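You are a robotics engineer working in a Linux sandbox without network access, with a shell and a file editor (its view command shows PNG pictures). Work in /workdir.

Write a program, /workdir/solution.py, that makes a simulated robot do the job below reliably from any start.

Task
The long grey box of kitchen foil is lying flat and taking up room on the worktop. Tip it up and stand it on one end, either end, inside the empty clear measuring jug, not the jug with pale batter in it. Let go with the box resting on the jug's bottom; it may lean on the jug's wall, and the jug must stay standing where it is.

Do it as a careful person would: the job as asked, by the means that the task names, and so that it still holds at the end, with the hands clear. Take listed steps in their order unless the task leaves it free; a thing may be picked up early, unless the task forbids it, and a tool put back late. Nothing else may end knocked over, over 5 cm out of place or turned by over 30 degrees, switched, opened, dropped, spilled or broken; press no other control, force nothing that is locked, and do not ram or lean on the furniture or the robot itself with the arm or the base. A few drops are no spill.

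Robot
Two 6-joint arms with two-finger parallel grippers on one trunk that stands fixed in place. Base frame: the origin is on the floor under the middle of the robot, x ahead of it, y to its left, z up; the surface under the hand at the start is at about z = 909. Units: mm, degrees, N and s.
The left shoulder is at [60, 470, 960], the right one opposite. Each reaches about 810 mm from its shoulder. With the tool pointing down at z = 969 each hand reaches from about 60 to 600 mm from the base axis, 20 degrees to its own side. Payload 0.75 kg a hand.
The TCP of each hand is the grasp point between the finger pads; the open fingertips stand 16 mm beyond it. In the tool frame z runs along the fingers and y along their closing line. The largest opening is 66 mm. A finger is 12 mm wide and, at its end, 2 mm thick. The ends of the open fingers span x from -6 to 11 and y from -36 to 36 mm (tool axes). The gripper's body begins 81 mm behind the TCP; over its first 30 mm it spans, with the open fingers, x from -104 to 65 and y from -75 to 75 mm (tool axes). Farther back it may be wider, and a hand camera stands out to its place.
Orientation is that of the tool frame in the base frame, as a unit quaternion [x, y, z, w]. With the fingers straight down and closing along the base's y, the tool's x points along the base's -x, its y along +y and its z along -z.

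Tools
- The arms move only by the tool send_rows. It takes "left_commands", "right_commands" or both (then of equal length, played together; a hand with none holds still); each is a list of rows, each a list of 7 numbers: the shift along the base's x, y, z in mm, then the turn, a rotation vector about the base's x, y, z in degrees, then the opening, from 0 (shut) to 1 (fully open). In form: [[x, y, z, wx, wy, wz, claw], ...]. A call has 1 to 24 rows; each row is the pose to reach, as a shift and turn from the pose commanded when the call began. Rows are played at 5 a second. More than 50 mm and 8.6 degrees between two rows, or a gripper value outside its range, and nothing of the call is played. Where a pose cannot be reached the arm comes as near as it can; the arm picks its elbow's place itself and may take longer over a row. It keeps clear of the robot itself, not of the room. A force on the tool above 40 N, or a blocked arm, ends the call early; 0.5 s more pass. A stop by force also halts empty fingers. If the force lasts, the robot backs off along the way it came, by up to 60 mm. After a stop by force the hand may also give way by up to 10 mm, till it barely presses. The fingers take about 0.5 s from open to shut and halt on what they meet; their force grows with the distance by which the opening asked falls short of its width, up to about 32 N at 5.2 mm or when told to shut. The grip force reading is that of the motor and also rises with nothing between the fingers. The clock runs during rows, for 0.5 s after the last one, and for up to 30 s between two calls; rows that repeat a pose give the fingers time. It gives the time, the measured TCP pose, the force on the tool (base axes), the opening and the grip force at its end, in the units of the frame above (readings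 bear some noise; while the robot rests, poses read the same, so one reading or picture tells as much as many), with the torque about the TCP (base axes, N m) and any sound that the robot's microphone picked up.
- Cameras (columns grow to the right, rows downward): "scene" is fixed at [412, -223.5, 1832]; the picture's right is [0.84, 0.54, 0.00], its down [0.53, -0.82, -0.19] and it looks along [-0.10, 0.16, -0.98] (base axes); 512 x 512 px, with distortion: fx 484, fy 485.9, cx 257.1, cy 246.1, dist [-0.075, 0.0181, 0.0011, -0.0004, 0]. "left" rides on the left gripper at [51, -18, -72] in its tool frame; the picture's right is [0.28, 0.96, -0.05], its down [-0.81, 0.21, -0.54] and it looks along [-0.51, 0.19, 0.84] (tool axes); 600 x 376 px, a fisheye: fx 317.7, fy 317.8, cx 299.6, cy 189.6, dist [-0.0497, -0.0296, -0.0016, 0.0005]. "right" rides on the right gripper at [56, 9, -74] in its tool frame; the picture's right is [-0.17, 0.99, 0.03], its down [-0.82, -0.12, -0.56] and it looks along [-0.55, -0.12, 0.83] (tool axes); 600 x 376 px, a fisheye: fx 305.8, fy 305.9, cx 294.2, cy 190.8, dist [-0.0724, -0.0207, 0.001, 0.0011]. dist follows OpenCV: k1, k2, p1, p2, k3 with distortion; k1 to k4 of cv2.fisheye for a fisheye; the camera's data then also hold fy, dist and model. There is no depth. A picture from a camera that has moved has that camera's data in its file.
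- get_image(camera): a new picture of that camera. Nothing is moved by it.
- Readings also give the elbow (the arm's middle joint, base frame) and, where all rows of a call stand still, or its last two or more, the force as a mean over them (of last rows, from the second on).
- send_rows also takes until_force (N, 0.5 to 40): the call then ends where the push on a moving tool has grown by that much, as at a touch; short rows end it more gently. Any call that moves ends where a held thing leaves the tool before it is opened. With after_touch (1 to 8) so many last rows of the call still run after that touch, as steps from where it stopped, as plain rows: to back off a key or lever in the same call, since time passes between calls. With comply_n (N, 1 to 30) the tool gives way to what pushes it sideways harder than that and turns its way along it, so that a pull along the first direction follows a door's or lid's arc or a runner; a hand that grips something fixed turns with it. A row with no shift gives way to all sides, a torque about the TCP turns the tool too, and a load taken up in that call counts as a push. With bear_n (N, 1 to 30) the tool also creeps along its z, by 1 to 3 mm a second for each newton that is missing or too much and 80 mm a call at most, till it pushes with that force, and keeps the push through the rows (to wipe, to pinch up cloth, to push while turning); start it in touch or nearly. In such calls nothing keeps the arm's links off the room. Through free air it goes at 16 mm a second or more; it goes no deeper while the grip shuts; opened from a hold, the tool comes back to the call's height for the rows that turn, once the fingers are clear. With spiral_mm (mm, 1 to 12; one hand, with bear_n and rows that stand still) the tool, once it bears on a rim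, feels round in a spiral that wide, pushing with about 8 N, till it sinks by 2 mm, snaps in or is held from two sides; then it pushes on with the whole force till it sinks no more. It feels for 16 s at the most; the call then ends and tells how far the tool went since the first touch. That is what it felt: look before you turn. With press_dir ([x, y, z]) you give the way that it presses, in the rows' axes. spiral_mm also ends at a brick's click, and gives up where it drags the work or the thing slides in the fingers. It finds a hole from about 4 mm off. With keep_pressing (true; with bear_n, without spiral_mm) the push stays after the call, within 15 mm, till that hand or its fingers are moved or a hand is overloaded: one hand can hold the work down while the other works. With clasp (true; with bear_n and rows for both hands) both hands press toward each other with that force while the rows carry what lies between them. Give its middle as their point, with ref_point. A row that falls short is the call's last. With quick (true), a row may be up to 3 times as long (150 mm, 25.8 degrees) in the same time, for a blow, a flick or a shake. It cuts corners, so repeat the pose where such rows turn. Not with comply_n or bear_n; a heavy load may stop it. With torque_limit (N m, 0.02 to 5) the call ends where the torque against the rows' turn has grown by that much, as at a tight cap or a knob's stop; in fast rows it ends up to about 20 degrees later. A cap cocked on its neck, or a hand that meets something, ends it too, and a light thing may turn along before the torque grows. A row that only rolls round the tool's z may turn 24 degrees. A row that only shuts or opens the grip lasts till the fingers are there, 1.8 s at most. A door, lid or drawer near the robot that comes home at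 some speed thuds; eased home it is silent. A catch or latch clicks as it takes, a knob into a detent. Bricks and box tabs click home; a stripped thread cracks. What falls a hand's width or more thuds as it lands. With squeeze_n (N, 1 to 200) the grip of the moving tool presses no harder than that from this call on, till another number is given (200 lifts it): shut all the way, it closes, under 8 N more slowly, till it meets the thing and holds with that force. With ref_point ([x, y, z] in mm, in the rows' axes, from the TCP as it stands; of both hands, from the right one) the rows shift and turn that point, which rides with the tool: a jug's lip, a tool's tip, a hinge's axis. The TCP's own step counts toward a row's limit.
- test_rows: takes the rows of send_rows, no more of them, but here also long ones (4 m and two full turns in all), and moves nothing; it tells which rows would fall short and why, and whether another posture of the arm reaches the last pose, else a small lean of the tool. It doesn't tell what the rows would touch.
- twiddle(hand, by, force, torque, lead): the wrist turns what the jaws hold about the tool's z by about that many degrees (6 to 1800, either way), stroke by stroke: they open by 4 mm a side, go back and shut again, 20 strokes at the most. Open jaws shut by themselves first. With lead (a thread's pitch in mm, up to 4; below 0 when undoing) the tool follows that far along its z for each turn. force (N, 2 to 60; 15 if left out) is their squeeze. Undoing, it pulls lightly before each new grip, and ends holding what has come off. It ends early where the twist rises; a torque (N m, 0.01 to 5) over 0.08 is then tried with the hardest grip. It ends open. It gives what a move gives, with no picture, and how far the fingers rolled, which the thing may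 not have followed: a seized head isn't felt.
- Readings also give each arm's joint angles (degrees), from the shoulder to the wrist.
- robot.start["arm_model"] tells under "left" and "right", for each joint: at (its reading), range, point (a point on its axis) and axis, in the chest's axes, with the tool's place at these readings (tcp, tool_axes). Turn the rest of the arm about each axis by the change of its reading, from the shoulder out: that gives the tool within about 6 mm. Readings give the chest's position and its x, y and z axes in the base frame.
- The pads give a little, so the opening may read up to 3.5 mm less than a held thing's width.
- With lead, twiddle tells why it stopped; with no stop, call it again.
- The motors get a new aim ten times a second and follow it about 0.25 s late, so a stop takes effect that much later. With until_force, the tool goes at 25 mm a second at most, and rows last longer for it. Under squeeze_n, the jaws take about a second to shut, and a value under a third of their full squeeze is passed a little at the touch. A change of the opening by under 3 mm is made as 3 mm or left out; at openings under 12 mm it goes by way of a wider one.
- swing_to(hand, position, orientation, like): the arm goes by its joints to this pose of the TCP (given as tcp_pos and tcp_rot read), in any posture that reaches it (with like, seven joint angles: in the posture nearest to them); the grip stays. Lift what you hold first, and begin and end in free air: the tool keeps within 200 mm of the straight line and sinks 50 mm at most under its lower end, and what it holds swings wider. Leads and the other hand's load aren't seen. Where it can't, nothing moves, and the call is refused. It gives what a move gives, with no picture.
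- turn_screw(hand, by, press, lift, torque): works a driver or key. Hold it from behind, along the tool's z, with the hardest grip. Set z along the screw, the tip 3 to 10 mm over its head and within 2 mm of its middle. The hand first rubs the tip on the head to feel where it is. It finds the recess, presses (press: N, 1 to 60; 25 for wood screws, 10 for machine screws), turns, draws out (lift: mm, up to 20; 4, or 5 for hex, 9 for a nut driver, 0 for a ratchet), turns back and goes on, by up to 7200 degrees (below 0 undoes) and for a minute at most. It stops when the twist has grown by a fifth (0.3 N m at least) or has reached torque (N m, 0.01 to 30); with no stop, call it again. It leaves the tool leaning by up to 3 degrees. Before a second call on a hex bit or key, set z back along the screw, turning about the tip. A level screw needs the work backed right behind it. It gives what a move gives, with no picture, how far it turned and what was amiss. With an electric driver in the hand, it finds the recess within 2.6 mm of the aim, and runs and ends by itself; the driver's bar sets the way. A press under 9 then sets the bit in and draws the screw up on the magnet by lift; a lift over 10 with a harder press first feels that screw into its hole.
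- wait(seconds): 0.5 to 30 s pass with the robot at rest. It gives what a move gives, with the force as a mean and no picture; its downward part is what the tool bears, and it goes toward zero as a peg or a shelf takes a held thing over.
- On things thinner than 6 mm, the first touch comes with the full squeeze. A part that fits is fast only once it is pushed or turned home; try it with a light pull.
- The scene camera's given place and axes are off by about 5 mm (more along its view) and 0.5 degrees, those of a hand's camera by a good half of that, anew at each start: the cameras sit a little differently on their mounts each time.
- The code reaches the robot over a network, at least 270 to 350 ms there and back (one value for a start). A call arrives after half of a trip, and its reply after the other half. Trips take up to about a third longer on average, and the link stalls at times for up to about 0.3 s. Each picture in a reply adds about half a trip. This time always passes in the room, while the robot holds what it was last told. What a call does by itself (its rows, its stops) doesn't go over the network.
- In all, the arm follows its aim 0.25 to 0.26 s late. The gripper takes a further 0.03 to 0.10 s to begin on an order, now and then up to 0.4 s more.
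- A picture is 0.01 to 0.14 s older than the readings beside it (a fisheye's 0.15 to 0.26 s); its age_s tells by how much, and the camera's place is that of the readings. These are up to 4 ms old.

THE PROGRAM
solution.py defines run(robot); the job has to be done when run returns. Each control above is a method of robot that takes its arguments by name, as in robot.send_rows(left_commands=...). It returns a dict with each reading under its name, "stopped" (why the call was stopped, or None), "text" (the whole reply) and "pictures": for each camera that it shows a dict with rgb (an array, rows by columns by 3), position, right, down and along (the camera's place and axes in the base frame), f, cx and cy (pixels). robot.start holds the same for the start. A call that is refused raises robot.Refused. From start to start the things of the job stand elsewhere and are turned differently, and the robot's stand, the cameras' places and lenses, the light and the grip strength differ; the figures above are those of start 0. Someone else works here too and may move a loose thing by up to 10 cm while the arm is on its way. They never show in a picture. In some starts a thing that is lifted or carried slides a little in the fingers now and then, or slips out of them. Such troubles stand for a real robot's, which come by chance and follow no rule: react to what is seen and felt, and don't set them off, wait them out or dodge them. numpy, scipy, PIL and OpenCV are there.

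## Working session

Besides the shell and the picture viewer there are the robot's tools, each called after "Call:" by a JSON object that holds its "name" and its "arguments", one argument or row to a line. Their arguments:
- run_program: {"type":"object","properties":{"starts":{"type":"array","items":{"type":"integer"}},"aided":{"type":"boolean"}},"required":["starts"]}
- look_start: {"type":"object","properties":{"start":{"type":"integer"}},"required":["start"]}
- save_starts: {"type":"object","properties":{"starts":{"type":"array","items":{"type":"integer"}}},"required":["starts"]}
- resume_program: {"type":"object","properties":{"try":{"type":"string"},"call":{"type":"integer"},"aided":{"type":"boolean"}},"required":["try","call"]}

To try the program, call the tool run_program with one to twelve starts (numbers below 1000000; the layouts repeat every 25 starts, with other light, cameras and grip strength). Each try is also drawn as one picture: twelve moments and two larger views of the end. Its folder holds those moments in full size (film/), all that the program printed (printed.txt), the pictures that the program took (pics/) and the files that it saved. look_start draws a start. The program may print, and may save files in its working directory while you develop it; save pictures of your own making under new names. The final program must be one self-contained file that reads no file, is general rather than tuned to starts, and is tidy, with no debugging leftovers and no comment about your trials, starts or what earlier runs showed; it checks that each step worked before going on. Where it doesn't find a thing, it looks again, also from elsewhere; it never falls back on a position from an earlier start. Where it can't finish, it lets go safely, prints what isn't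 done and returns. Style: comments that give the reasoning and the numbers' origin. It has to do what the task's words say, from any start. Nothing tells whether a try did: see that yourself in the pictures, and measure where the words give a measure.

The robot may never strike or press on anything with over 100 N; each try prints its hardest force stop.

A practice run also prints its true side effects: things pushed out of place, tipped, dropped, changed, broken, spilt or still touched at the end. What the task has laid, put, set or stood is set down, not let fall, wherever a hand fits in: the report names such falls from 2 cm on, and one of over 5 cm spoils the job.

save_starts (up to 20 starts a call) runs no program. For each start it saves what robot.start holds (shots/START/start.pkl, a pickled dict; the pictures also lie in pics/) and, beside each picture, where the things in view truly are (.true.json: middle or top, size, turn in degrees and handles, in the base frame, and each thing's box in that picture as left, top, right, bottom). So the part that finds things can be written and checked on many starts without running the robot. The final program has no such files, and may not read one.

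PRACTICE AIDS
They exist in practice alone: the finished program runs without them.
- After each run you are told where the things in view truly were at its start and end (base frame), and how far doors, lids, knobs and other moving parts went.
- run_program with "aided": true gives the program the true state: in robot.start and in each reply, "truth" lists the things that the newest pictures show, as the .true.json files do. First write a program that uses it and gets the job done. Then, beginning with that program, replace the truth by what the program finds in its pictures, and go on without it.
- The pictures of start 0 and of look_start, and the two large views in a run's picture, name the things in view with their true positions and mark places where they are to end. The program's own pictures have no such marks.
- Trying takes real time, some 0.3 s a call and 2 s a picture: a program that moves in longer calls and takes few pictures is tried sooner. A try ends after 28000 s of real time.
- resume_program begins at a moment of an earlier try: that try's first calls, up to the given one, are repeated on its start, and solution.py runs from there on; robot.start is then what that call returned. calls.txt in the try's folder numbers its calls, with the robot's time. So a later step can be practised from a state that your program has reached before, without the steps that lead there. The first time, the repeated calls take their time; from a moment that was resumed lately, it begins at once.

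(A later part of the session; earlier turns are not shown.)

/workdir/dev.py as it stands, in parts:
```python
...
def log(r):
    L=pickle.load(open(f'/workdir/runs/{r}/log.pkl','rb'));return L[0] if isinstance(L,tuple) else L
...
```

```bash
cd /workdir && cat parts/p5_plan.py parts/p6_job.py
```

```text
# ---------------------------------------------------------------- planning

# The hand's outside in the tool's frame.  The open fingers widen toward their root.
FINGERS = np.concatenate([lattice((-x, x), (-y, y), [z]) for x, y, z in
                          ((8, 36, 16), (10, 41, 0), (15, 47, -20), (21, 57, -45), (27, 63, -70))])
HAND = np.concatenate([lattice((-30, 0, 30), range(-75, 76, 25), (-81, -105)),          # the fingers' rail
                       lattice((-120, -90, -60), (-28, 0, 28), (-85, -140)),            # bracket
                       lattice([65], (-30, 0, 30), (-65, -90)),                         # camera
                       lattice((-30, 30), (-30, 30), range(-230, -139, 30))])           # wrist

# The upright box is carried this high over the worktop and over the jug's rim.  The arm's sag,
# the error of its readings and a slide in the fingers may each take 10 mm of it.
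CLEARANCE = 40.0
RIM_HEIGHT = JUG.height - JUG_FLOOR              # heights in the jug count from its bottom
ENTRY_HEIGHT = RIM_HEIGHT + CLEARANCE
FAR_LOOK, NEAR_LOOK = 110, 55                    # the hand looks from these distances before it grips

# 'hold' is the box's pose in the tool's frame, with its x toward the gripped end and its z
# toward the hand.  'path' starts at the grasp; it either tips the box up or just fetches it.
Plan = namedtuple("Plan", "arm hold path tips")
Entry = namedtuple("Entry", "facing lean")


class Room:
    """The worktop with what stands on it, for rating paths of the hand."""

    STEP = 6.0

    def __init__(self, survey, jug, box, margin, misses=()):
        self.misses = misses                     # grasps that came to nothing: their like is rated lower
        free = survey.heights(self.STEP, jug, box, margin)[..., None] <= np.arange(0, 250, self.STEP)
        self.gaps = (ndimage.distance_transform_edt(free) - 0.5) * self.STEP
        self.z, self.front, self.inset = survey.z, survey.front, survey.inset

    def gap(self, points):
        index = (points.reshape(-1, 3) - (AREA[0], AREA[2], self.z)) / self.STEP
        return ndimage.map_coordinates(self.gaps, index.T, order=1, mode="nearest").min()

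    def cost(self, arm, tools, hold=None):
        """Zero for a path with room to spare, a few units for a tight one, else infinite."""
        joints = arm.inverse(tools)
        ease = arm.slack(joints) / (20, 10, 25, 20, 12, 20)
        if ease.min() < 0 or np.abs(np.diff(joints, axis=0)).max(initial=0) > 40:
            return np.inf
        elbow, wrist, _ = arm.links(joints)
        forearm = np.linspace(elbow, wrist, 8, axis=1) - 35 * UP
        body = np.concatenate([carry(tools, HAND), forearm], axis=1)
        fingers = carry(tools, FINGERS)
        gap = min(self.gap(body), self.gap(fingers), body[..., 2].min() - self.z - 10)
        if gap < 0 or fingers[..., 2].min() < self.z:
            return np.inf
        if hold is not None:
            gap = min(gap, self.gap(carry(tools @ hold, BOX_SKIN)))
        # 30 mm covers the errors of the camera and of the readings together.
        return (np.clip(1 - ease, 0, 1) ** 2).sum() + 4 * max(1 - gap / 30, 0) ** 2


def cheapest(options):
    """The (cost, item) with the least cost; the item is None if none is possible."""
    return min([(np.inf, None), *options], key=lambda option: option[0])


def approach(arm, tool, distances):
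    """Poses at these distances from a grasp: back along the fingers, and beyond the far look upward.

    They lean outward as the shoulder lifts them, since an upright tool reaches less far higher up.
    """
    distances = np.asarray(distances, float)[:, None]
    back = np.maximum(distances - FAR_LOOK, 0) * UP - np.minimum(distances, FAR_LOOK) * tool[:3, 2]
    out = tool[:3, 3] - arm.shoulder
    lean = np.degrees(back[:, 2:] / np.linalg.norm(out)) * heading(bearing(out) - 90)
    return pose(tool[:3, 3] + back, turn(lean) @ tool[:3, :3])


def tipping(box, z, slide, facing):
    """Poses of the box as its +x end rises till it is upright, with the hand facing a bearing.

    The pads cannot hold the box level by one end, so the other end stays on the worktop at
    first.  It slides along the strip that the box lay on, which is known to be free.
    """
    share = np.linspace(0, 1, 19)[:, None]
    along = box[:3, 0]
    rise = np.degrees(np.arccos(min(1, along[2]))) * heading(bearing(along) - 90)
    roll = (facing - bearing(-turn(rise) @ box[:3, 2]) + 180) % 360 - 180
    axes = turn(share * rise) @ box[:3, :3] @ turn(share * (roll, 0, 0))
    ends = box[:3, 3] - along * BOX_LENGTH / 2 + share * slide * along * (1, 1, 0)
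    boxes = pose(ends + axes[..., 0] * BOX_LENGTH / 2, axes)
    lowest = carry(boxes, BOX_SKIN)[..., 2].min(axis=1)
    boxes[:, 2, 3] += z + CLEARANCE * share[:, 0] ** 2 - lowest
    return boxes


def descent(arm, jug, entry, heights):
    """Poses of the box with its lower end on the jug's axis, at these heights over its bottom.

    High up it may lean toward the shoulder, which stretches the reach; it lands upright.
    """
    heights = np.asarray(heights, float)[:, None]
    out, back = bearing(jug - arm.shoulder), -heading(entry.facing)
    lean = entry.lean * np.clip((heights - 30) / (ENTRY_HEIGHT - 30), 0, 1)
    axes = turn(lean * heading(out - 90)) @ np.column_stack([UP, np.cross(back, UP), back])
    return pose(jug + UP * (JUG_FLOOR + heights) + axes[..., 0] * BOX_LENGTH / 2, axes)


def beside(over, box):
    """The pose over the jug, drawn back toward the box till it is 50 mm clear of the spout."""
    back = (lower_end(box) - lower_end(over)) * (1, 1, 0)
    return pose(unit(back) * min(np.linalg.norm(back), SPOUT + 50 + BOX_WIDTH / 2)) @ over


def retreat(tool):
    """Back along the fingers till they are clear of a box that leans their way, then up as well."""
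    clear = tool @ pose((0, 0, -50))
    away = pose(60 * UP) @ tool @ pose((0, 0, -130))
    return np.concatenate([straight(tool, clear, 15, 5), straight(clear, away, 30, 5)])


def plan_entry(room, arm, hold, tool, jug):
    """How best to face and lean the upright box on its way from this tool pose into the jug."""
    grasp, options = np.linalg.inv(hold), []
    # Facing straight away from the shoulder would straighten the wrist.
    for aside, lean in product((-38, -28, -20, 20, 28, 38), (0, 6, 12, 18, 24)):
        entry = Entry(bearing(jug - arm.shoulder) + aside, lean)
        boxes = descent(arm, jug, entry, np.linspace(ENTRY_HEIGHT, 0, 10))
        before, down = beside(boxes[0], tool @ hold) @ grasp, boxes @ grasp
        across = np.concatenate([tool[None], straight(tool, before, 25, 6), straight(before, down[0], 25, 6)])
        cost = room.cost(arm, across, hold)
        if cost < np.inf:
            cost += room.cost(arm, np.concatenate([down, retreat(down[-1])]))
        options.append((cost + (lean / 30) ** 2, entry))
    return cheapest(options)


def plan_tipping(room, arm, box, hold, jug):
    """The best tool path that stands the box up, ending near the jug and with little twist."""
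    options = []
    for slide, aside in product((0, 60, 120, 180), (-50, -35, -22, 22, 35, 50)):
        spot = lower_end(box) + slide * box[:3, 0] * (1, 1, 0)
        tools = tipping(box, room.z, slide, bearing(spot - arm.shoulder) + aside) @ np.linalg.inv(hold)
        effort = apart(tools[0], tools[-1])[1] / 200 + np.linalg.norm(spot - jug) / 1000
        options.append((room.cost(arm, tools, hold) + effort, tools))
    return cheapest(options)


def sweeps(arm, tool, box):
    """Whether the hand comes within 25 mm of the box on its swing from rest to this pose."""
    swing = np.linalg.inv(box) @ arm.forward(np.linspace(Arm.REST, arm.inverse(tool), 30))
    return (np.abs(carry(swing, np.concatenate([HAND, FINGERS]))) < BOX_HALF + 25).all(axis=-1).any()


def grasps(room, arms, box, offsets, near):
    """The grasps that can be reached, as (cost, offset, arm, box, hold); 'near' keeps to a pose's like.

    Taking the box 4 mm short of its axis keeps the fingertips off the worktop.
    """
    for arm, end, roll, offset, tilt in product(arms, (0, 180), (0, 90, 180, 270),
                                                offsets, (-8, 0, 10, 20, 30, 42)):
        named = box @ pose(axes=euler("ZX", end, roll))
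        grasp = pose((offset, 0, 4), euler("YX", tilt, 180))
        on_top = max(named[2, 0], named[2, 2]) > 0.5             # the gripped end or the hand's side
        if not on_top or (near is not None and apart(named @ grasp, near)[1] > 60):
            continue
        tools = approach(arm, named @ grasp, (0, 25, NEAR_LOOK, FAR_LOOK))
        cost = room.cost(arm, tools) + abs(tilt) / 25
        if cost < np.inf and not sweeps(arm, tools[-1], box):
            misses = sum(np.all(np.less(apart(tools[0], miss), 35)) for miss in room.misses)
            yield cost + 2 * misses, offset, arm, named, np.linalg.inv(grasp)


def plan_lift(room, arms, box, jug, near=None):
    """The grasp and the tipping from which the whole job goes best.

    Gripped 70 mm from its middle, the box has 50 mm to slide and the fingers end 50 mm above the rim.
    """
    options = [(cost + (70 - offset) / 20, *rest)
               for cost, offset, *rest in grasps(room, arms, box, (40, 55, 70), near)]
    best = (np.inf, None)
    for cost, arm, named, hold in sorted(options, key=lambda option: option[0]):
        if cost >= best[0]:
            break
        more, path = plan_tipping(room, arm, named, hold, jug)
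        if cost + more < best[0]:
            cost += more + plan_entry(room, arm, hold, path[-1], jug)[0]
            best = cheapest([best, (cost, Plan(arm, hold, path, True))])
    return best


def plan_fetch(room, arms, box, jug, near):
    """Any grasp that slides a hemmed-in box 70 mm over the worktop, to where it lifts better."""
    options = []
    holds = sorted(grasps(room, arms, box, range(-100, 101, 20), near), key=lambda grasp: grasp[0])[:10]
    for way in heading(np.arange(0, 360, 45.0)):
        shifts = pose(np.linspace(0, 70, 8)[:, None] * way)
        swept = carry(shifts[2:] @ box, BOX_SKIN)
        if holds and room.gap(swept) > 0 and room.inset(swept).min() > 10:
            later = plan_lift(room, arms, shifts[-1] @ box, jug)[0]
            for cost, _, arm, named, hold in holds:
                path = shifts @ named @ np.linalg.inv(hold)
                options.append((cost + room.cost(arm, path) + later + 1, Plan(arm, hold, path, False)))
    return cheapest(options)


def plan_job(room, arms, box, jug, near=None):
    cost, plan = plan_lift(room, arms, box, jug, near)
    if cost > 5:                                 # as where the hand passes things by under 10 mm
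        cost, plan = cheapest([(cost, plan), plan_fetch(room, arms, box, jug, near)])
    if plan is None:
        raise Trouble("no hand can take the box from where it is to the jug")
    return plan


# ---------------------------------------------------------------- the job

class Watch:
    """The idle hand's camera, set to see the jug and the box above it from the side."""

    # From here the jug's foot and the raised box's top are 66 degrees apart; the picture has 68.
    DISTANCE, HEIGHT, AIM = 330.0, 330.0, 225.0

    def __init__(self, arm, room, jug):
        self.arm, self.jug = arm, jug
        for aside in (0, -18, 18, -35, 35):
            tool = self.aimed(bearing(arm.shoulder - jug) + aside)
            if room.cost(arm, tool[None]) < np.inf:
                arm.swing(arm.inverse(tool))
                arm.robot.wait(seconds=1.5)      # the pictures are compared, so it must be at rest
                self.empty, _ = arm.look()
                self.error, self.match = fit_jug(self.empty, jug)
                if self.match > JUG_MATCH:
                    return
        raise Trouble(f"the {arm.side} hand's camera does not see the jug")

    def aimed(self, side):
        """The tool pose from which the camera, at this bearing from the jug, has it between the fingers."""
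        def axes(z, x):
            y = unit(np.cross(z, x))
            return np.column_stack([np.cross(y, unit(z)), y, unit(z)])
        eye = self.jug + self.DISTANCE * heading(side) + self.HEIGHT * UP
        camera, along = self.arm.mount[:3, 3], self.arm.mount[:3, 2]
        sight = along * (1, 0, 1) - unit(camera) * (0, 1, 0)
        return pose(eye, axes(self.jug + self.AIM * UP - eye, -UP) @ axes(sight, (1, 0, 0)).T) @ pose(-camera)

    def box(self, near, lean=4.0):
        """The pose of the box, measured against the jug; None if two pictures don't show both."""
        for _ in range(2):
            view, _ = self.arm.look()
            view.pose = np.linalg.inv(self.error) @ view.pose
            edges = Edges(view)
            # The jug has to be within 10 mm of its place.  The box hides up to a third of its outline.
            places = pose(self.jug + lattice(*[np.arange(-9, 10, 1.5)] * 2, [0]))
            if edges.match(jug_outline(view.eye - self.jug), places).max() > 0.55 * self.match:
                edges.keep_new(self.empty)
                box = fit_upright_box(edges, near, lean)
                if box is not None:
                    return box
        return None


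class Job:
    """The steps of the job, and what is known between them."""

    def __init__(self, robot):
        self.robot = robot
        # The last two come from fits that have nothing to go on.
        self.setbacks = (Trouble, robot.Refused, ValueError, cv2.error)
        self.arms = [Arm(robot, side) for side in ("right", "left")]
        self.arm = None                          # the hand that is at the box
        self.room = self.jug = self.watch = None
        self.misses = []                         # tool poses of the grasps that got no hold of the box
        self.hold = None                         # the box in the tool's frame, by that hand's camera
        self.seen_hold = None                    # the same by the watch, with the readings' error in it
        self.entry = self.goal = None            # the box's way into the jug, and its pose there

    def attempt(self):
        """One go at the job.  A box that is hemmed in is only fetched to a better place."""
        self.park()
        plan = self.pick(self.find())
        self.arm.follow(plan.path[1:])
        if plan.tips:
            self.bring_over_jug()
            self.lower()
        self.let_go()

    def park(self):
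        self.watch = self.goal = None
        for arm in self.arms:
            arm.park()

    def survey(self):
        return Survey(View(self.robot.get_image(camera="scene")["pictures"]["scene"]), WORKTOP_GUESS)

    def find(self):
        """Find the jug and map the worktop; returns the box.  The hands seek what the scene camera misses."""
        margin = 9                               # takes in the box's shadow and glossy sides
        for _ in range(3):
            survey = self.survey()
            box, jug = survey.box(), survey.empty_jug()
            if box is not None and jug is not None:
                break
        else:
            others = [Survey(view, survey.z, front=survey.front) for arm in self.arms for view in arm.pan()]
            if box is None:
                box, margin = spot_lying_box(others), 45
            if box is None:
                raise Trouble("no camera shows the foil box on the worktop")
            if jug is None:
                jug = spot_empty_jug(others)
            if jug is None:
                raise Trouble("no camera shows the empty jug")
        self.room, self.jug = Room(survey, jug, box, margin, tuple(self.misses)), jug
        return box

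    def aim(self, plan, distance, doubt):
        """Look at the box from this far before the grasp; returns a new plan and how far off the old one was."""
        arm, expected = self.arm, plan.path[0] @ plan.hold
        arm.move(approach(arm, plan.path[0], [distance])[0], within=6)
        view, tool = arm.look()
        if expected[2, 0] > 0.5:
            box, height = fit_upright_box(Edges(view), expected, lean=3), BOX_LENGTH
        else:
            box, height = fit_lying_box(view, tool[:3, 3], expected, self.room.front), BOX_WIDTH
        off = np.inf if box is None else apart(box, expected)[0]
        if off > doubt:
            raise Trouble("the box is no longer where it was")
        # From now on the worktop's height is the one that goes with this arm's readings.
        self.room.z = self.jug[2] = box[2, 3] - height / 2
        return plan_job(self.room, [arm], box, self.jug, near=plan.path[0]), off

    def pick(self, box):
        """Grip the box, guided by the hand's camera; returns the plan that goes with the grip."""
        plan = plan_job(self.room, self.arms, box, self.jug)
        self.arm = arm = plan.arm
        self.misses.append(plan.path[0])
        above = approach(arm, plan.path[0], np.linspace(FAR_LOOK + 80, FAR_LOOK, 9))
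        arm.swing(arm.inverse(next(tool for tool in above if arm.reaches(tool[None]))))
        # At the far look the hand is still high enough to go sideways after the box.
        plan, _ = self.aim(plan, FAR_LOOK, doubt=70)
        arm.move(approach(arm, plan.path[0], [FAR_LOOK - 20])[0], within=10)
        for _ in range(3):
            plan, off = self.aim(plan, NEAR_LOOK, doubt=25)
            if off < 5:                          # half of what the open fingers spare on each side
                break
        else:
            raise Trouble("the looks at the box do not agree")
        # Fingertips that miss the box's sides would meet its top 35 mm before the grasp.
        down = approach(arm, plan.path[0], range(48, 10, -1))
        arm.move(down[0], within=3)
        if arm.feel(down):
            raise Trouble("the fingers met something on their way down")
        arm.move(plan.path[0], within=4)
        arm.grip(0.0)
        if not arm.holds_box:
            raise Trouble("the fingers did not close on the box")
        self.hold, self.misses = plan.hold, []
        return plan

    def check_hold(self):
        """See that the box is still in the fingers, and how far it has slid."""
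        if not self.arm.holds_box:
            raise Trouble("the box has slipped out of the fingers")
        hold = fit_held_box(*self.arm.look(), self.hold)
        self.hold = self.seen_hold = self.hold if hold is None else hold
        # Half of the 50 mm that it had to slide is kept in reserve.
        if (np.linalg.inv(self.hold)[:3, 3] > BOX_HALF - (28, 0, 0)).any():
            raise Trouble("the box has slid too far in the fingers")

    def choose_entry(self):
        _, self.entry = plan_entry(self.room, self.arm, self.seen_hold, self.arm.tool, self.jug)
        if self.entry is None:
            raise Trouble("the box can't be brought into the jug as it is held")
        self.goal = descent(self.arm, self.jug, self.entry, [0])[0]

    def way_in(self, heights):
        """Tool poses that have the box's lower end on the jug's axis at these heights."""
        return descent(self.arm, self.jug, self.entry, heights) @ np.linalg.inv(self.seen_hold)

    def bring_over_jug(self):
        arm = self.arm
        self.check_hold()
        # The arm may hide the jug by now; one seen farther off than things get moved is the other jug.
        jug = self.survey().empty_jug()
        if jug is not None and 20 < np.linalg.norm((jug - self.jug)[:2]) < 130:
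            raise Trouble("the jug is no longer where it was")
        self.watch = Watch(next(other for other in self.arms if other is not arm), self.room, self.jug)
        self.choose_entry()
        over = descent(arm, self.jug, self.entry, [ENTRY_HEIGHT])[0]
        arm.move(beside(over, arm.tool @ self.hold) @ np.linalg.inv(self.hold), within=8)
        self.check_hold()
        arm.move(self.way_in([ENTRY_HEIGHT])[0], within=8)
        self.measure()

    def measure(self):
        """Take the hold from the watching camera; returns how far the lower end is off the jug's axis."""
        # Each fit starts from the hand's own view of the hold, so that errors don't add up.
        box = self.watch.box(self.arm.tool @ self.hold)
        if box is None:
            raise Trouble("the box is not seen over the jug, or the jug has moved")
        self.seen_hold = np.linalg.inv(self.arm.tool) @ box
        return np.linalg.norm((lower_end(box) - self.jug)[:2])

    def centre(self, height):
        """Bring the lower end onto the jug's axis.  Its corners have 25 mm of play at the rim, 15 below."""
        for _ in range(4):
            if height > RIM_HEIGHT and self.room.cost(self.arm, self.way_in(np.linspace(height, 0, 10))) > 2:
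                self.choose_entry()
            self.arm.move(self.way_in([height])[0], within=4)
            if self.measure() < 9:
                return
        raise Trouble("the box does not come to the middle of the jug")

    def lower(self):
        """Lower the box through the jug's mouth till it rests on the bottom."""
        self.centre(RIM_HEIGHT + 18)
        if self.arm.feel(self.way_in(np.arange(RIM_HEIGHT + 18, RIM_HEIGHT - 25, -1))):
            raise Trouble("the box met the jug's rim")
        self.centre(85)
        self.arm.follow(self.way_in(range(70, 19, -10)))
        # Till 40 mm past the expected touch, the fingers stay above the rim.
        if not self.arm.feel(self.way_in(range(20, -40, -1))):
            raise Trouble("the box did not meet the jug's bottom")

    def let_go(self):
        """Open the fingers and take the hand away."""
        arm = self.arm
        arm.grip(1.0)
        if arm.width < BOX_WIDTH + 10:
            raise Trouble("the fingers did not open")
        ways = retreat(arm.tool), approach(arm, arm.tool, np.linspace(10, FAR_LOOK, 6))
        arm.follow(next((way for way in ways if arm.reaches(way)), ways[1][:4]))
        arm.park()
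        self.arm = None

    def withdraw(self):
        """After a setback: set the box down if it is held, best where it lay, and let go."""
        arm = self.arm
        for set_down in (arm.retrace, arm.retrace, arm.sink) if arm else ():
            try:
                if arm.holds_box:
                    set_down()
                return self.let_go()
            except self.setbacks as why:
                print(f"Setback while letting go: {why}")
        if arm:
            raise Trouble(f"the {arm.side} hand can't be taken clear")

    def is_done(self):
        """Whether the box stands in the jug: one camera has to show it, and none otherwise.

        Inside, it leans by up to 16 degrees: its lower end is then 20 mm off the jug's axis
        and its top 60 mm.  Outside, both are over 70 mm off.
        """
        if self.goal is None:
            return False
        from_side, from_above, signs = self.watch.box(self.goal, lean=8), self.survey().box(), []
        if from_side is not None:
            signs.append(np.linalg.norm(lower_end(from_side) - lower_end(self.goal)) < 45)
        if from_above is not None:
            signs.append(np.linalg.norm(from_above[:2, 3] - self.jug[:2]) < 70)
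        return any(signs) and all(signs)


def run(robot):
    job = Job(robot)
    done = False
    try:
        for _ in range(8):
            try:
                job.attempt()
            except job.setbacks as why:
                print(f"Setback: {why}")
                job.withdraw()
            done = job.is_done()
            if done:
                break
        job.park()
    except job.setbacks as why:
        print(f"Stopped: {why}")
    print("Done: the foil box stands in the empty jug." if done else
          "Not done: the foil box is not seen standing in the empty jug.")
```

```bash
cd /workdir && cat devwrap.py summ.py; ls runs | tail -8; cat runs/018_start79/printed.txt | cut -c1-260 | head -120
```

```text
# ================= development logging (not part of the final program)
import pickle as _pk, time as _tm, traceback as _tb
np.set_printoptions(precision=1, suppress=True, linewidth=220)
_LOG = []; _LAST = {}
class _Spy:
    def __init__(s, r): s.r = r; s.start = r.start; s.Refused = r.Refused
    def __getattr__(s, n):
        f = getattr(s.r, n)
        def g(**k):
            rep = f(**k)
            if n == 'get_image':
                _LAST['rep'] = rep; _LAST['cam'] = k['camera']; _LOG.append(dict(kind='pic', cam=k['camera'], rep=rep))
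                b = [t for t in rep.get('truth', []) if t['name'] == 'kitchen foil box' and 'centre' in t]
                print('  pic', len(_LOG) - 1, k['camera'], *[(t['centre'], t['yaw'], t['tilt'], t['foot_top_z']) for t in b])
            else:
                side = k.get('hand') or ('left' if 'left_commands' in k else 'right')
                odd = {a: b for a, b in rep.items() if not a.startswith(('left_', 'right_', 'chest')) and 'allow a turn' not in a and a not in ('text', 'time', 'pictures', 'truth', 'stopped')}
                print('  %s %s n%d t%.1f' % (n, side[0], len(k.get(side + '_commands', [])), rep['time']), rep[side + '_tcp_pos'], np.delete(rep[side + '_joint angles'], 2), 'F', rep[side + '_ft_force'], 'w', rep[side + '_grip_width'], rep['stopped'] or '', odd or '')
                if rep['stopped'] or odd: print('ODD', [l for l in rep['text'].splitlines() if not l.startswith(('left_', 'right_', 'chest'))])
            return rep
        return g
def _show(T):
    return None if T is None else (T[:3, 3], turn_of(Rotation.from_matrix(T[:3, :3]).as_matrix()))
def _wrap(name):
    f = globals()[name]
    def g(*a, **k):
        t = _tm.time(); out = f(*a, **k)
        v = a[0].view if isinstance(a[0], Edges) else a[0]
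        _LOG.append(dict(kind=name, cam=_LAST['cam'], rep=_LAST['rep'], vpose=v.pose.copy(), args=[x for x in a[1:] if not isinstance(x, (View, Edges))], kw=k, out=out))
        ref = {'fit_held_box': lambda: out @ np.linalg.inv(a[2]), 'fit_upright_box': lambda: pose(lower_end(out) - lower_end(a[1]), out[:3, :3] @ a[1][:3, :3].T),
               'fit_jug': lambda: pose(carry(out[0], a[1][None])[0] - a[1], out[0][:3, :3])}.get(name, lambda: out)
        print(name, None if out is None else '%s %s' % _show(ref()), 'match %.2f' % _LAST.get('match', -1), 't %.1f' % (_tm.time() - t))
        return out
    globals()[name] = g
for _n in [n for n in list(globals()) if n.startswith('fit_')]: _wrap(_n)
_find = Edges.find
def _f(s, *a, **k):
    out = _find(s, *a, **k); _LAST['match'] = out[1]; return out
Edges.find = _f
_follow = Arm.follow
def _fo(s, tools, **k):
    q0, w0, s0 = s.joints, s.way, s.sent
    _follow(s, tools, **k); _LOG.append(dict(kind='move', side=s.side, q0=q0, w0=w0, s0=s0, path=s.inverse(tools), q=s.joints, way=s.way, sent=s.sent, held=s.holds_box, kw=k)); print('    err', s.tool[:3, 3] - tools[-1][:3, 3], 'way', s.way, 'q-sent', s.joints - s.sent)
Arm.follow = _fo
_grip = Arm.grip
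def _g(s, o):
    _grip(s, o)
    if o == 0 and s.holds_box: s.look(); _LOG[-1]['tag'] = 'gripped'
Arm.grip = _g
_feel = Arm.feel
def _fe(s, tools):
    n = len(_LOG); out = _feel(s, tools); way = unit(tools[-1, :3, 3] - tools[0, :3, 3])
    print('FEEL', out, *['%.0f' % ((s.forward(e['q']) - s.forward(e['q0']))[:3, 3] @ way) for e in _LOG[n:]]); return out
Arm.feel = _fe
_pg = plan_job
def plan_job(room, arms, box, jug, **k):
    t = _tm.time(); g = _pg(room, arms, box, jug, **k)
    G = np.linalg.inv(g.hold); c, e = plan_entry(room, g.arm, g.hold, g.path[-1], jug) if g.tips else (0, None)
    print('PLAN', g.arm.side, box[:3, 3], 'jug', jug, 't %.1f' % (_tm.time() - t), 'end %d s %.0f tilt %d' % (bearing((g.path[0] @ g.hold)[:3, 0]), G[0, 3], round(np.degrees(np.arcsin(-G[0, 2])))), 'costs %.1f %.1f %.1f' % (room.cost(g.arm, approach(g.arm, g.path[0], (0, 25, 55, 110))), room.cost(g.arm, g.path, g.hold), c), 'facing %.0f lean %d' % tuple(e[:2]) if e else 'FETCH')
    return g
_run = run
def run(robot):
    t = _tm.time()
    try: _run(_Spy(robot))
    except Exception: print(_tb.format_exc()); print('FAILED WITH EXCEPTION')
    finally:
        _pk.dump(([dict(kind='start', rep=robot.start)] + _LOG), open('log.pkl', 'wb')); print('real time %.0f' % (_tm.time() - t)); print(' ' * 3000)
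import sys,glob,re
for r in sys.argv[1:]:
  for d in sorted(glob.glob(f'runs/{r}*'),key=lambda d:(d[:8],int(d.split('start')[1]))):
    t=open(d+'/printed.txt').read();o=[]
    for l in t.splitlines():
        if l.startswith('fit_'): o.append(l.split('_')[1][0]+('!' if ' None' in l else '')+re.search(r'match (\S+)',l)[1][-2:])
        elif l.startswith('FEEL'): o.append('{'+l[5]+' '+' '.join(l.split()[2:])+'}')
        elif l.startswith('Done'): o.append('DONE')
        elif l.startswith('PLAN') and not (o and o[-1][0]=='l'): o.append('['+(l[l.index('end'):].replace('costs ','').replace('facing ','f').replace('lean ','l') if 'end' in l else 'none')+']')
        elif l.strip() and not l.startswith((' ','PLAN','real')): o.append('<'+l[:150]+'>')
    s=' '.join(o);s=re.sub(r'(j\d\d ){4,}','j* ',s);s=re.sub(r'<ODD[^>]*> ','',s);s=s.replace('Setback: ','').replace('; the commanded pose is now the measured one','').replace('a move of the ','');s=re.sub(r'(<[^>]*> )\1+',r'\1x* ',s);print(d[5:],s)
017_start55
017_start7
018_start13
018_start37
018_start54
018_start58
018_start68
018_start79
  swing_to r n0 t2.1 [331.3, -470.3, 1166.2] [ -0.1 -28.9  99.9   0.1  85.3   0. ] F [8.5, 1.1, 10.1] w 65.9  
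  swing_to l n0 t4.2 [331.3, 469.0, 1166.3] [  0.1 -28.8  99.8   0.1  85.5   0.1] F [10.0, -1.2, 11.3] w 65.9  
  pic 0 scene ([460.0, -142.0, 936.0], 95.0, 0, [914.0, 959.0])
  pic 1 scene ([460.0, -142.0, 936.0], 95.0, 0, [914.0, 959.0])
PLAN right [ 458.  -146.   932.5] jug [540. 366. 910.] t 4.6 end 96 s -100 tilt 0 costs 0.0 0.0 0.0 FETCH
  swing_to r n0 t14.3 [467.6, -247.6, 1119.7] [ 28.6   6.7  72.9   0.   78.3 112.5] F [-14.2, -9.2, -9.7] w 65.9  
  send_rows r n4 t15.9 [465.9, -245.8, 1045.5] [ 28.9  11.2  79.4   0.   75.9 112.9] F [0.6, -0.6, 5.5] w 65.9  
    err [-2.8 -0.8 -1.2] way [ 1.  1.  1. -0. -1.  1.] q-sent [-0.1 -0.3  0.8  0.  -0.1 -0.2]
  pic 3 right ([460.0, -142.0, 936.0], 95.0, 0, [914.0, 959.0])
fit_lying_box [ 466.8 -137.9  938.5] [-0.  0. 91.] match 0.94 t 0.3
Setback: no hand can take the box from where it is to the jug
  send_rows r n3 t21.2 [465.9, -245.7, 1045.4] [ 29.   11.2  79.4  -0.1  75.9 112.9] F [0.7, 0.2, 6.1] w 65.9  
  send_rows r n7 t23.4 [443.9, -257.9, 1156.4] [ 28.9  -0.3  75.9   0.   77.6 112.9] F [-0.7, 0.0, -9.3] w 65.9  
    err [ 1.2 -0.1  4.3] way [ 1.  -1.  -1.  -0.2  1.   1. ] q-sent [-0.2  2.   0.6  0.1  0.  -0.3]
  swing_to r n0 t25.9 [332.3, -469.3, 1167.0] [  0.2 -28.8  99.7  -0.1  85.1   0.1] F [10.3, 2.0, 8.3] w 65.9  
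  pic 6 scene ([460.0, -142.0, 936.0], 95.0, 0, [914.0, 959.0])
PLAN right [ 458.  -146.   932.5] jug [540. 366. 910.] t 4.5 end 96 s -60 tilt 0 costs 0.0 0.0 0.0 FETCH
  swing_to r n0 t34.7 [463.5, -207.6, 1119.4] [ 33.   11.   67.    0.1  80.8 116.7] F [-13.6, -10.3, -10.8] w 65.9  
  send_rows r n4 t36.3 [464.9, -205.1, 1049.2] [ 33.3  15.6  72.4  -0.2  78.8 117.5] F [2.6, 0.8, 6.3] w 65.9  
    err [0.2 0.3 2.4] way [ 1.  1.  1. -1. -1.  1.] q-sent [-0.1  0.2 -0.5  0.1  0.6 -0.2]
  pic 8 right ([460.0, -142.0, 936.0], 95.0, 0, [914.0, 959.0])
fit_lying_box [ 464.5 -139.9  938.1] [-0. -0. 91.] match 0.94 t 0.4
Setback: no hand can take the box from where it is to the jug
  send_rows r n3 t42.0 [464.8, -205.1, 1049.1] [ 33.3  15.6  72.4  -0.2  78.7 117.5] F [1.2, 1.4, 6.3] w 65.9  
  send_rows r n7 t44.2 [441.1, -218.6, 1156.6] [ 33.5   4.1  70.1  -0.3  80.  117.6] F [3.6, 1.9, -2.9] w 65.9  
    err [-2.2 -0.4  0.8] way [ 1. -1. -1. -1.  1.  1.] q-sent [ 0.   1.9  0.7  0.   0.1 -0.2]
  swing_to r n0 t46.8 [332.1, -469.5, 1167.0] [  0.2 -28.8  99.8  -0.1  85.    0.4] F [9.4, 1.1, 8.5] w 65.9  
  pic 11 scene ([460.0, -142.0, 936.0], 95.0, 0, [914.0, 959.0])
  pic 12 scene ([460.0, -142.0, 936.0], 95.0, 0, [914.0, 959.0])
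  pic 13 scene ([460.0, -142.0, 936.0], 95.0, 0, [914.0, 959.0])
  swing_to r n0 t53.2 [336.7, -422.1, 1284.5] [  9.9 -10.1  55.9  -0.1 116.7   0. ] F [-9.5, -2.8, -18.8] w 65.9  
  pic 14 right ([460.0, -142.0, 936.0], 95.0, 0, [914.0, 959.0])
  swing_to r n0 t55.2 [292.2, -309.7, 1284.5] [ 34.6  -9.8  55.6   0.1 116.8   0. ] F [1.4, -0.7, 3.4] w 65.9  
  pic 15 right ([460.0, -142.0, 936.0], 95.0, 0, [914.0, 959.0])
  swing_to r n0 t57.2 [202.7, -225.0, 1284.1] [ 59.9  -9.6  55.4  -0.2 116.9   0. ] F [-0.4, -2.9, -6.1] w 65.9  
  pic 16 right ([460.0, -142.0, 936.0], 95.0, 0, [914.0, 959.0])
  swing_to r n0 t59.9 [331.2, -469.4, 1166.8] [  0.3 -28.8  99.7  -0.2  85.4  -0.1] F [10.0, 0.1, 10.4] w 65.9  
  swing_to l n0 t61.8 [336.4, 422.0, 1284.5] [  9.8 -10.3  56.1   0.1 116.6   0.2] F [-10.0, 3.9, -19.7] w 65.9  
  pic 17 left ([460.0, -142.0, 936.0], 95.0, 0, [914.0, 959.0])
  swing_to l n0 t63.9 [290.9, 310.1, 1285.0] [ 34.7 -10.   55.6   0.  117.    0. ] F [-4.6, 5.0, -9.6] w 65.9  
  pic 18 left ([460.0, -142.0, 936.0], 95.0, 0, [914.0, 959.0])
  swing_to l n0 t65.8 [202.1, 227.5, 1285.8] [ 59.6  -9.9  55.3   0.1 117.    0.1] F [-0.9, 3.1, -3.8] w 65.9  
  pic 19 left ([460.0, -142.0, 936.0], 95.0, 0, [914.0, 959.0])
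  swing_to l n0 t68.5 [331.2, 468.6, 1166.5] [  0.2 -28.9  99.8   0.1  85.4  -0.2] F [9.3, -0.4, 11.1] w 65.9  
fit_jug [ -9.3 -12.   -7.4] [-0.8  1.8 -1.4] match 0.35 t 0.5
fit_jug [-18.4  58.4 -10.7] [1.8 1.5 5.9] match 0.30 t 0.5
fit_jug [-68.8  73.7 -48.3] [4.8 8.2 6.3] match 0.38 t 0.5
fit_jug [-72.3 -17.3 -44. ] [-1.   8.  -1.5] match 0.38 t 0.5
fit_jug [58.3 26.8 46. ] [ 2.6 -6.2  0.5] match 0.30 t 0.5
fit_jug [-85.7   9.6 -41.1] [-2.5  5.9  7. ] match 0.23 t 0.8
fit_jug [39.1  4.8 39.9] [-2.4 -4.2  2.9] match 0.22 t 0.5
fit_jug [77.1  1.6 83.8] [-2.2 -9.8  2.1] match 0.23 t 0.5
fit_jug [35.  32.2 47.9] [ 1.2 -5.7  3. ] match 0.34 t 0.5
fit_jug [ 41.  -63.   44.8] [-0.3 -5.7 -7.3] match 0.30 t 0.5
fit_jug [  0.1 -57.9 -15.9] [-1.4  1.6 -5.8] match 0.25 t 0.5
fit_jug [ 42.1 -42.   77.9] [-3.  -7.1 -2.2] match 0.36 t 0.6
fit_jug [ 44.5 -10.   61.2] [-0.8 -6.2 -0.5] match 0.30 t 0.5
fit_jug [  42.1 -101.4   60.4] [-1.1 -6.3 -9.9] match 0.29 t 0.5
fit_jug [ 5.1 45.8 16.5] [ 1.3 -1.5  3.9] match 0.26 t 0.5
fit_jug [88.  29.3 53.8] [ 4.4 -8.6 -3.6] match 0.24 t 0.5
fit_jug [89.4  8.  57.1] [ 2.1 -9.4 -1.6] match 0.24 t 0.5
fit_jug [56.7 21.4 44.2] [ 2.4 -6.7  0.1] match 0.22 t 0.5
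fit_jug [15.5 44.9 37.3] [ 2.4 -5.2  5.3] match 0.31 t 0.5
fit_jug [82.9 25.7 77.3] [ 7.8 -5.7 -6.4] match 0.43 t 0.5
fit_jug [106.9 -46.1  48.8] [  2.6  -5.2 -10.6] match 0.33 t 0.5
fit_jug [51.3 24.3 41.4] [-1.6 -6.1  4.9] match 0.43 t 0.5
fit_jug [ 57.3 -66.1  35. ] [-1.6 -5.2 -8. ] match 0.43 t 0.5
fit_jug [ -7.6 116.5  76.5] [ 7.2 -6.  10.1] match 0.43 t 0.6
fit_jug [42.1 15.2 53.3] [ 1.6 -6.1  0.4] match 0.35 t 0.5
fit_jug [-20.2  27.   -5.5] [-0.4  0.8  3.7] match 0.46 t 0.5
fit_jug [-13.5 -62.  -13.3] [-1.   1.6 -6.2] match 0.40 t 0.5
fit_jug [ 31.5 -22.   22.5] [-2.7 -3.8 -0.3] match 0.33 t 0.5
fit_jug [63.6 10.6 41.8] [ 4.3 -5.6 -5.3] match 0.19 t 0.5
fit_jug [105.6  25.2  65.6] [ 5.5 -8.  -6.9] match 0.29 t 0.5
fit_jug [20.  31.7 43.3] [ 4.7 -1.7 -1. ] match 0.26 t 0.5
fit_jug [25.  71.9 37.8] [ 5.7 -3.8  4.7] match 0.20 t 0.5
fit_jug [ 12.1 100.1  77.6] [ 9.5 -5.5  6.1] match 0.34 t 0.5
fit_jug [28.  41.8 46.7] [ 3.9 -4.4  1.4] match 0.38 t 0.5
fit_jug [ 51.2 -22.3  10.4] [ 0.7 -1.  -5.7] match 0.43 t 0.5
fit_jug [29.2 60.8 45.5] [ 2.8 -5.6  5.7] match 0.22 t 0.5
fit_jug [-13.2 -11.7 -18.5] [-3.7  0.2  2.7] match 0.32 t 0.5
fit_jug [-42.9  64.   16.5] [ 1.7 -0.8  8.1] match 0.40 t 0.5
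fit_jug [29.5 37.7 49.8] [ 1.3 -5.3  3.1] match 0.37 t 0.5
fit_jug [47.5 22.6 21.8] [ 1.8 -5.1  2.6] match 0.34 t 0.5
fit_jug [ 46.7 -65.4  24.2] [-5.4 -4.4 -5.6] match 0.30 t 0.5
fit_jug [35.1 -4.   1.5] [-1.3 -1.1 -0.8] match 0.36 t 0.5
fit_jug [ 45.5 -53.5  55.3] [-6.4 -6.5 -1.3] match 0.37 t 0.5
fit_jug [-100.3  -53.2  -42.9] [-2.7  8.6 -6.1] match 0.31 t 0.5
fit_jug [-49.7   0.4  -7.5] [-0.4  1.7  2.1] match 0.35 t 0.5
fit_jug [16.8 10.   8.6] [-0.4 -0.9  2. ] match 0.28 t 0.5
fit_jug [ 45.4 -48.5  56.2] [-5.4 -5.7 -1.2] match 0.31 t 0.5
fit_jug [10.8 48.6 19.6] [ 0.7 -2.5  5.7] match 0.24 t 0.5
fit_jug [ 18.5 -41.5  14.7] [-1.6 -2.  -3.9] match 0.25 t 0.5
fit_jug [17.8 15.9 15. ] [-3.5 -0.4  4.6] match 0.33 t 0.5
fit_jug [ 13.1 -72.5  35.7] [-5.8 -2.4 -3.4] match 0.37 t 0.5
fit_jug [-13.3 -67.8  -5.9] [-3.1  1.  -5. ] match 0.22 t 0.5
fit_jug [-24.4  47.2 -16.9] [0.3 2.  5.1] match 0.30 t 0.5
fit_jug [ 12.8 -25.4  16.4] [-3.2 -0.7  0.8] match 0.47 t 0.5
fit_jug [53.2 16.3 17.4] [ 1.9 -5.3  2.2] match 0.16 t 0.5
fit_jug [-51.4  43.3 -50. ] [3.2 7.4 2.7] match 0.37 t 0.5
fit_jug [-68.4 -36.6 -14.6] [-3.5  6.1 -3.5] match 0.33 t 0.5
fit_jug [70.4 14.  52. ] [-2.6 -8.1  6. ] match 0.24 t 0.5
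fit_jug [37.1 21.6 21.5] [ 1.5 -4.   2.1] match 0.28 t 0.5
fit_jug [  5.  -58.   55.8] [-4.9 -3.2 -3.1] match 0.36 t 0.5
fit_jug [-11.9  15.3 -19.1] [1.1 2.  0.9] match 0.31 t 0.5
fit_jug [-40.  -78.5   3.4] [-5.8  3.  -5.4] match 0.27 t 0.5
fit_jug [87.  21.8 80. ] [  0.5 -10.9   2.8] match 0.28 t 0.5
fit_jug [-19.2  20.3 -13.4] [0.6 2.1 2.5] match 0.22 t 0.5
fit_jug [-35.  -55.4  -1.5] [-1.4  1.1 -5.5] match 0.29 t 0.5
fit_jug [-16.6 -52.8   7.5] [-0.9 -0.6 -5.8] match 0.26 t 0.5
fit_jug [52.7 20.1 59.1] [ 1.2 -6.9  1.5] match 0.37 t 0.5
fit_jug [ 47.3 -70.6  62.5] [ 0.8 -7.3 -8.9] match 0.37 t 0.5
fit_jug [-78.  -49.2 -70.7] [-3.8  8.8 -2.3] match 0.21 t 0.5
fit_jug [ -9.1 -76.5  97.3] [-9.8 -1.6 -2.3] match 0.26 t 0.5
fit_jug [-20.9 -66.6  50.8] [-6.2 -1.3 -4.6] match 0.31 t 0.5
fit_jug [ 74.9 -34.   61.8] [-6.5 -6.3  4.8] match 0.21 t 0.5
fit_jug [-26.1  28.3 -22.4] [ 3.8  2.6 -1.2] match 0.14 t 0.5
fit_jug [ 81.7 -15.6  40.2] [-3.6 -8.6  4.6] match 0.27 t 0.5
fit_jug [ 12.7 -59.1  79.6] [-7.9 -3.8 -1.6] match 0.24 t 0.5
fit_jug [  4.5 -59.6  44.1] [-5.8 -2.1 -2.6] match 0.22 t 0.5
```

```bash
cd /workdir && grep PLAN runs/018_start79/printed.txt | cut -c1-150; cat dev.py; ls runs/018_start79 runs/018_start79/pics | head -60; python - <<'E'
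import pickle
L=pickle.load(open('runs/018_start79/log.pkl','rb'))
for t in L[1]['rep']['truth']: print({k:v for k,v in t.items() if k in('name','centre','top','yaw')})
E
```

```text
PLAN right [ 458.  -146.   932.5] jug [540. 366. 910.] t 4.6 end 96 s -100 tilt 0 costs 0.0 0.0 0.0 FETCH
PLAN right [ 458.  -146.   932.5] jug [540. 366. 910.] t 4.5 end 96 s -60 tilt 0 costs 0.0 0.0 0.0 FETCH
PLAN right [ 458.  -146.   932.5] jug [471.2 127.7 910. ] t 0.4 end 96 s 70 tilt 0 costs 0.4 0.2 0.8 facing 75 lean 12
PLAN right [ 455.3 -139.1  937.9] jug [471.2 127.7 915.4] t 0.2 end 90 s 70 tilt 0 costs 1.0 0.5 0.9 facing 75 lean 12
PLAN right [ 453.8 -139.2  937. ] jug [471.2 127.7 914.5] t 0.2 end 90 s 70 tilt 0 costs 0.9 0.5 0.9 facing 75 lean 12
PLAN right [ 454.  -130.   932.5] jug [472.2 129.3 910. ] t 0.5 end -84 s 70 tilt 10 costs 0.0 0.0 1.1 facing 35 lean 18
PLAN right [ 461.6 -129.7  938.3] jug [472.2 129.3 915.8] t 0.3 end -88 s 70 tilt 10 costs 0.0 0.0 1.3 facing 35 lean 18
PLAN right [ 460.5 -130.1  937.7] jug [472.2 129.3 915.2] t 0.4 end -88 s 70 tilt 10 costs 0.0 0.0 1.2 facing 35 lean 18
PLAN right [ 440.5  -34.2 1030. ] jug [540. 368. 910.] t 4.3 end -4 s 40 tilt 0 costs 0.0 0.0 0.0 FETCH
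PLAN right [ 440.5  -34.1 1030. ] jug [540. 366. 910.] t 4.3 end -3 s 80 tilt 0 costs 0.0 0.0 0.0 FETCH
PLAN right [ 440.4  -34.  1030. ] jug [444. 148. 910.] t 0.3 end -3 s 70 tilt 0 costs 0.0 0.0 0.7 facing 78 lean 12
PLAN right [ 431.4  -28.6 1029.9] jug [444.  148.  909.9] t 0.3 end 12 s 70 tilt 0 costs 0.0 0.0 0.6 facing 78 lean 12
PLAN right [ 432.2  -26.6 1031. ] jug [444. 148. 911.] t 0.3 end 0 s 70 tilt 0 costs 0.0 0.0 0.7 facing 78 lean 12
import glob,json,pickle,os,time,sys
for f in sorted(glob.glob('/workdir/parts/p*.py')): exec(compile(open(f).read(),f,'exec'))
np.set_printoptions(precision=1,suppress=True,linewidth=200)
SH=sorted(map(int,os.listdir('/workdir/shots')))
def shot(s):
    d=pickle.load(open(f'/workdir/shots/{s}/start.pkl','rb'));T={}
    for k in [k for k in SH if k%25==s%25]:
      for c in ('scene','left','right'):
        for t in json.load(open(f'/workdir/shots/{k}/pics/000_{c}.true.json'))['things']:
            n=t['name'] if 'centre' in t else 'goal'
            if n in T and T[n].get('centre')!=t.get('centre') and 'orange' in n: n+='2'
            T.setdefault(n,t)
    return d,T
def axis_of(t):
    c=np.array(t['centre']);c[2]=t['foot_top_z'][0]
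    return c-heading(float(t['yaw']))*14.5 if 'jug' in t['name'] else c
def tile(ims,cols,name='a'):
    h=max(i.shape[0] for i in ims);w=max(i.shape[1] for i in ims);W=np.zeros((h*((len(ims)+cols-1)//cols),w*cols,3),np.uint8)
    for k,i in enumerate(ims):
        if i.ndim==2:i=np.dstack([i]*3)
        W[k//cols*h:k//cols*h+i.shape[0],k%cols*w:k%cols*w+i.shape[1]]=np.clip(i,0,255)
    cv2.imwrite(f'/workdir/pics/{name}.png',W[...,::-1])
def log(r):
    L=pickle.load(open(f'/workdir/runs/{r}/log.pkl','rb'));return L[0] if isinstance(L,tuple) else L
def tr(rep,name='kitchen foil box',key='centre'):
    return next((t for t in rep['truth'] if t['name']==name and key in t),None)
def tool(rep,side='right'): return pose(rep[side+'_tcp_pos'],Rotation.from_quat(rep[side+'_tcp_rot']).as_matrix())
def draw(v,items,im=None):
    im=np.ascontiguousarray(v.rgb).astype(np.uint8) if im is None else im
    for P,col in items:
        for p in v.project(P):
            if p[0]>-1e3:cv2.circle(im,(int(round(p[0])),int(round(p[1]))),1,col,-1)
    return im
def runs(*pre): return [d[len('/workdir/runs/'):] for p in pre for d in sorted(glob.glob(f'/workdir/runs/{p}*'),key=lambda d:int(d.split('start')[1]))]
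def vw(e):
    v=View(e['rep']['pictures'][e['cam']])
    if 'vpose' in e: v.pose=e['vpose']
    return v
def jugtrue(r): return axis_of(shot([k for k in SH if k%25==int(r.split('start')[1])%25][0])[1]['measuring jug'])
LAST={}
_find=Edges.find
def _f(s,*a,**k):
    out=_find(s,*a,**k);LAST['x'],LAST['m']=out;return out
Edges.find=_f
def pmap(f,L):
    import multiprocessing as mp
    with mp.get_context('fork').Pool(2) as P: return P.map(f,L,1)
cv2.setNumThreads(0)
def box_corners(m=0): return lattice(*[(-1, 1)] * 3) * (BOX_HALF+m)
runs/018_start79:
calls.txt
film
film.png
log.pkl
pics
printed.txt
solution.py

runs/018_start79/pics:
000_left.json
000_left.png
000_right.json
000_right.png
000_scene.json
000_scene.png
003_scene.json
003_scene.png
004_scene.json
004_scene.png
008_right.json
008_right.png
013_scene.json
013_scene.png
017_right.json
017_right.png
022_scene.json
022_scene.png
023_scene.json
023_scene.png
024_scene.json
024_scene.png
026_right.json
026_right.png
029_right.json
029_right.png
031_right.json
031_right.png
035_left.json
035_left.png
037_left.json
037_left.png
039_left.json
039_left.png
045_right.json
045_right.png
048_right.json
048_right.png
058_right.json
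058_right.png
065_scene.json
065_scene.png
066_scene.json
066_scene.png
067_scene.json
067_scene.png
069_right.json
069_right.png
071_right.json
071_right.png
{'name': 'kitchen foil box', 'centre': [460.0, -142.0, 936.0], 'yaw': 95.0}
{'name': 'measuring jug', 'top': [444.0, 149.0, 918.0], 'yaw': 95.0}
{'name': 'stock cubes box', 'centre': [489.0, -393.0, 939.0], 'yaw': 99.0}
{'name': 'rice bowl', 'centre': [549.0, 378.0, 939.0], 'yaw': 50.0}
{'name': 'cereal bowl', 'centre': [617.0, 557.0, 946.0], 'yaw': 95.0}
{'name': 'measuring jug', 'centre': [443.0, 164.0, 986.0], 'yaw': 95.0}
{'name': 'empty drink can', 'centre': [293.0, -799.0, 975.0], 'yaw': 135.0}
{'name': 'dessert spoon', 'centre': [603.0, 229.0, 920.0], 'yaw': 81.0}
{'name': 'batter jug', 'centre': [654.0, -263.0, 986.0], 'yaw': -85.0}
{'name': 'preparation unit top drawer', 'centre': [472.0, 382.0, 766.0]}
```

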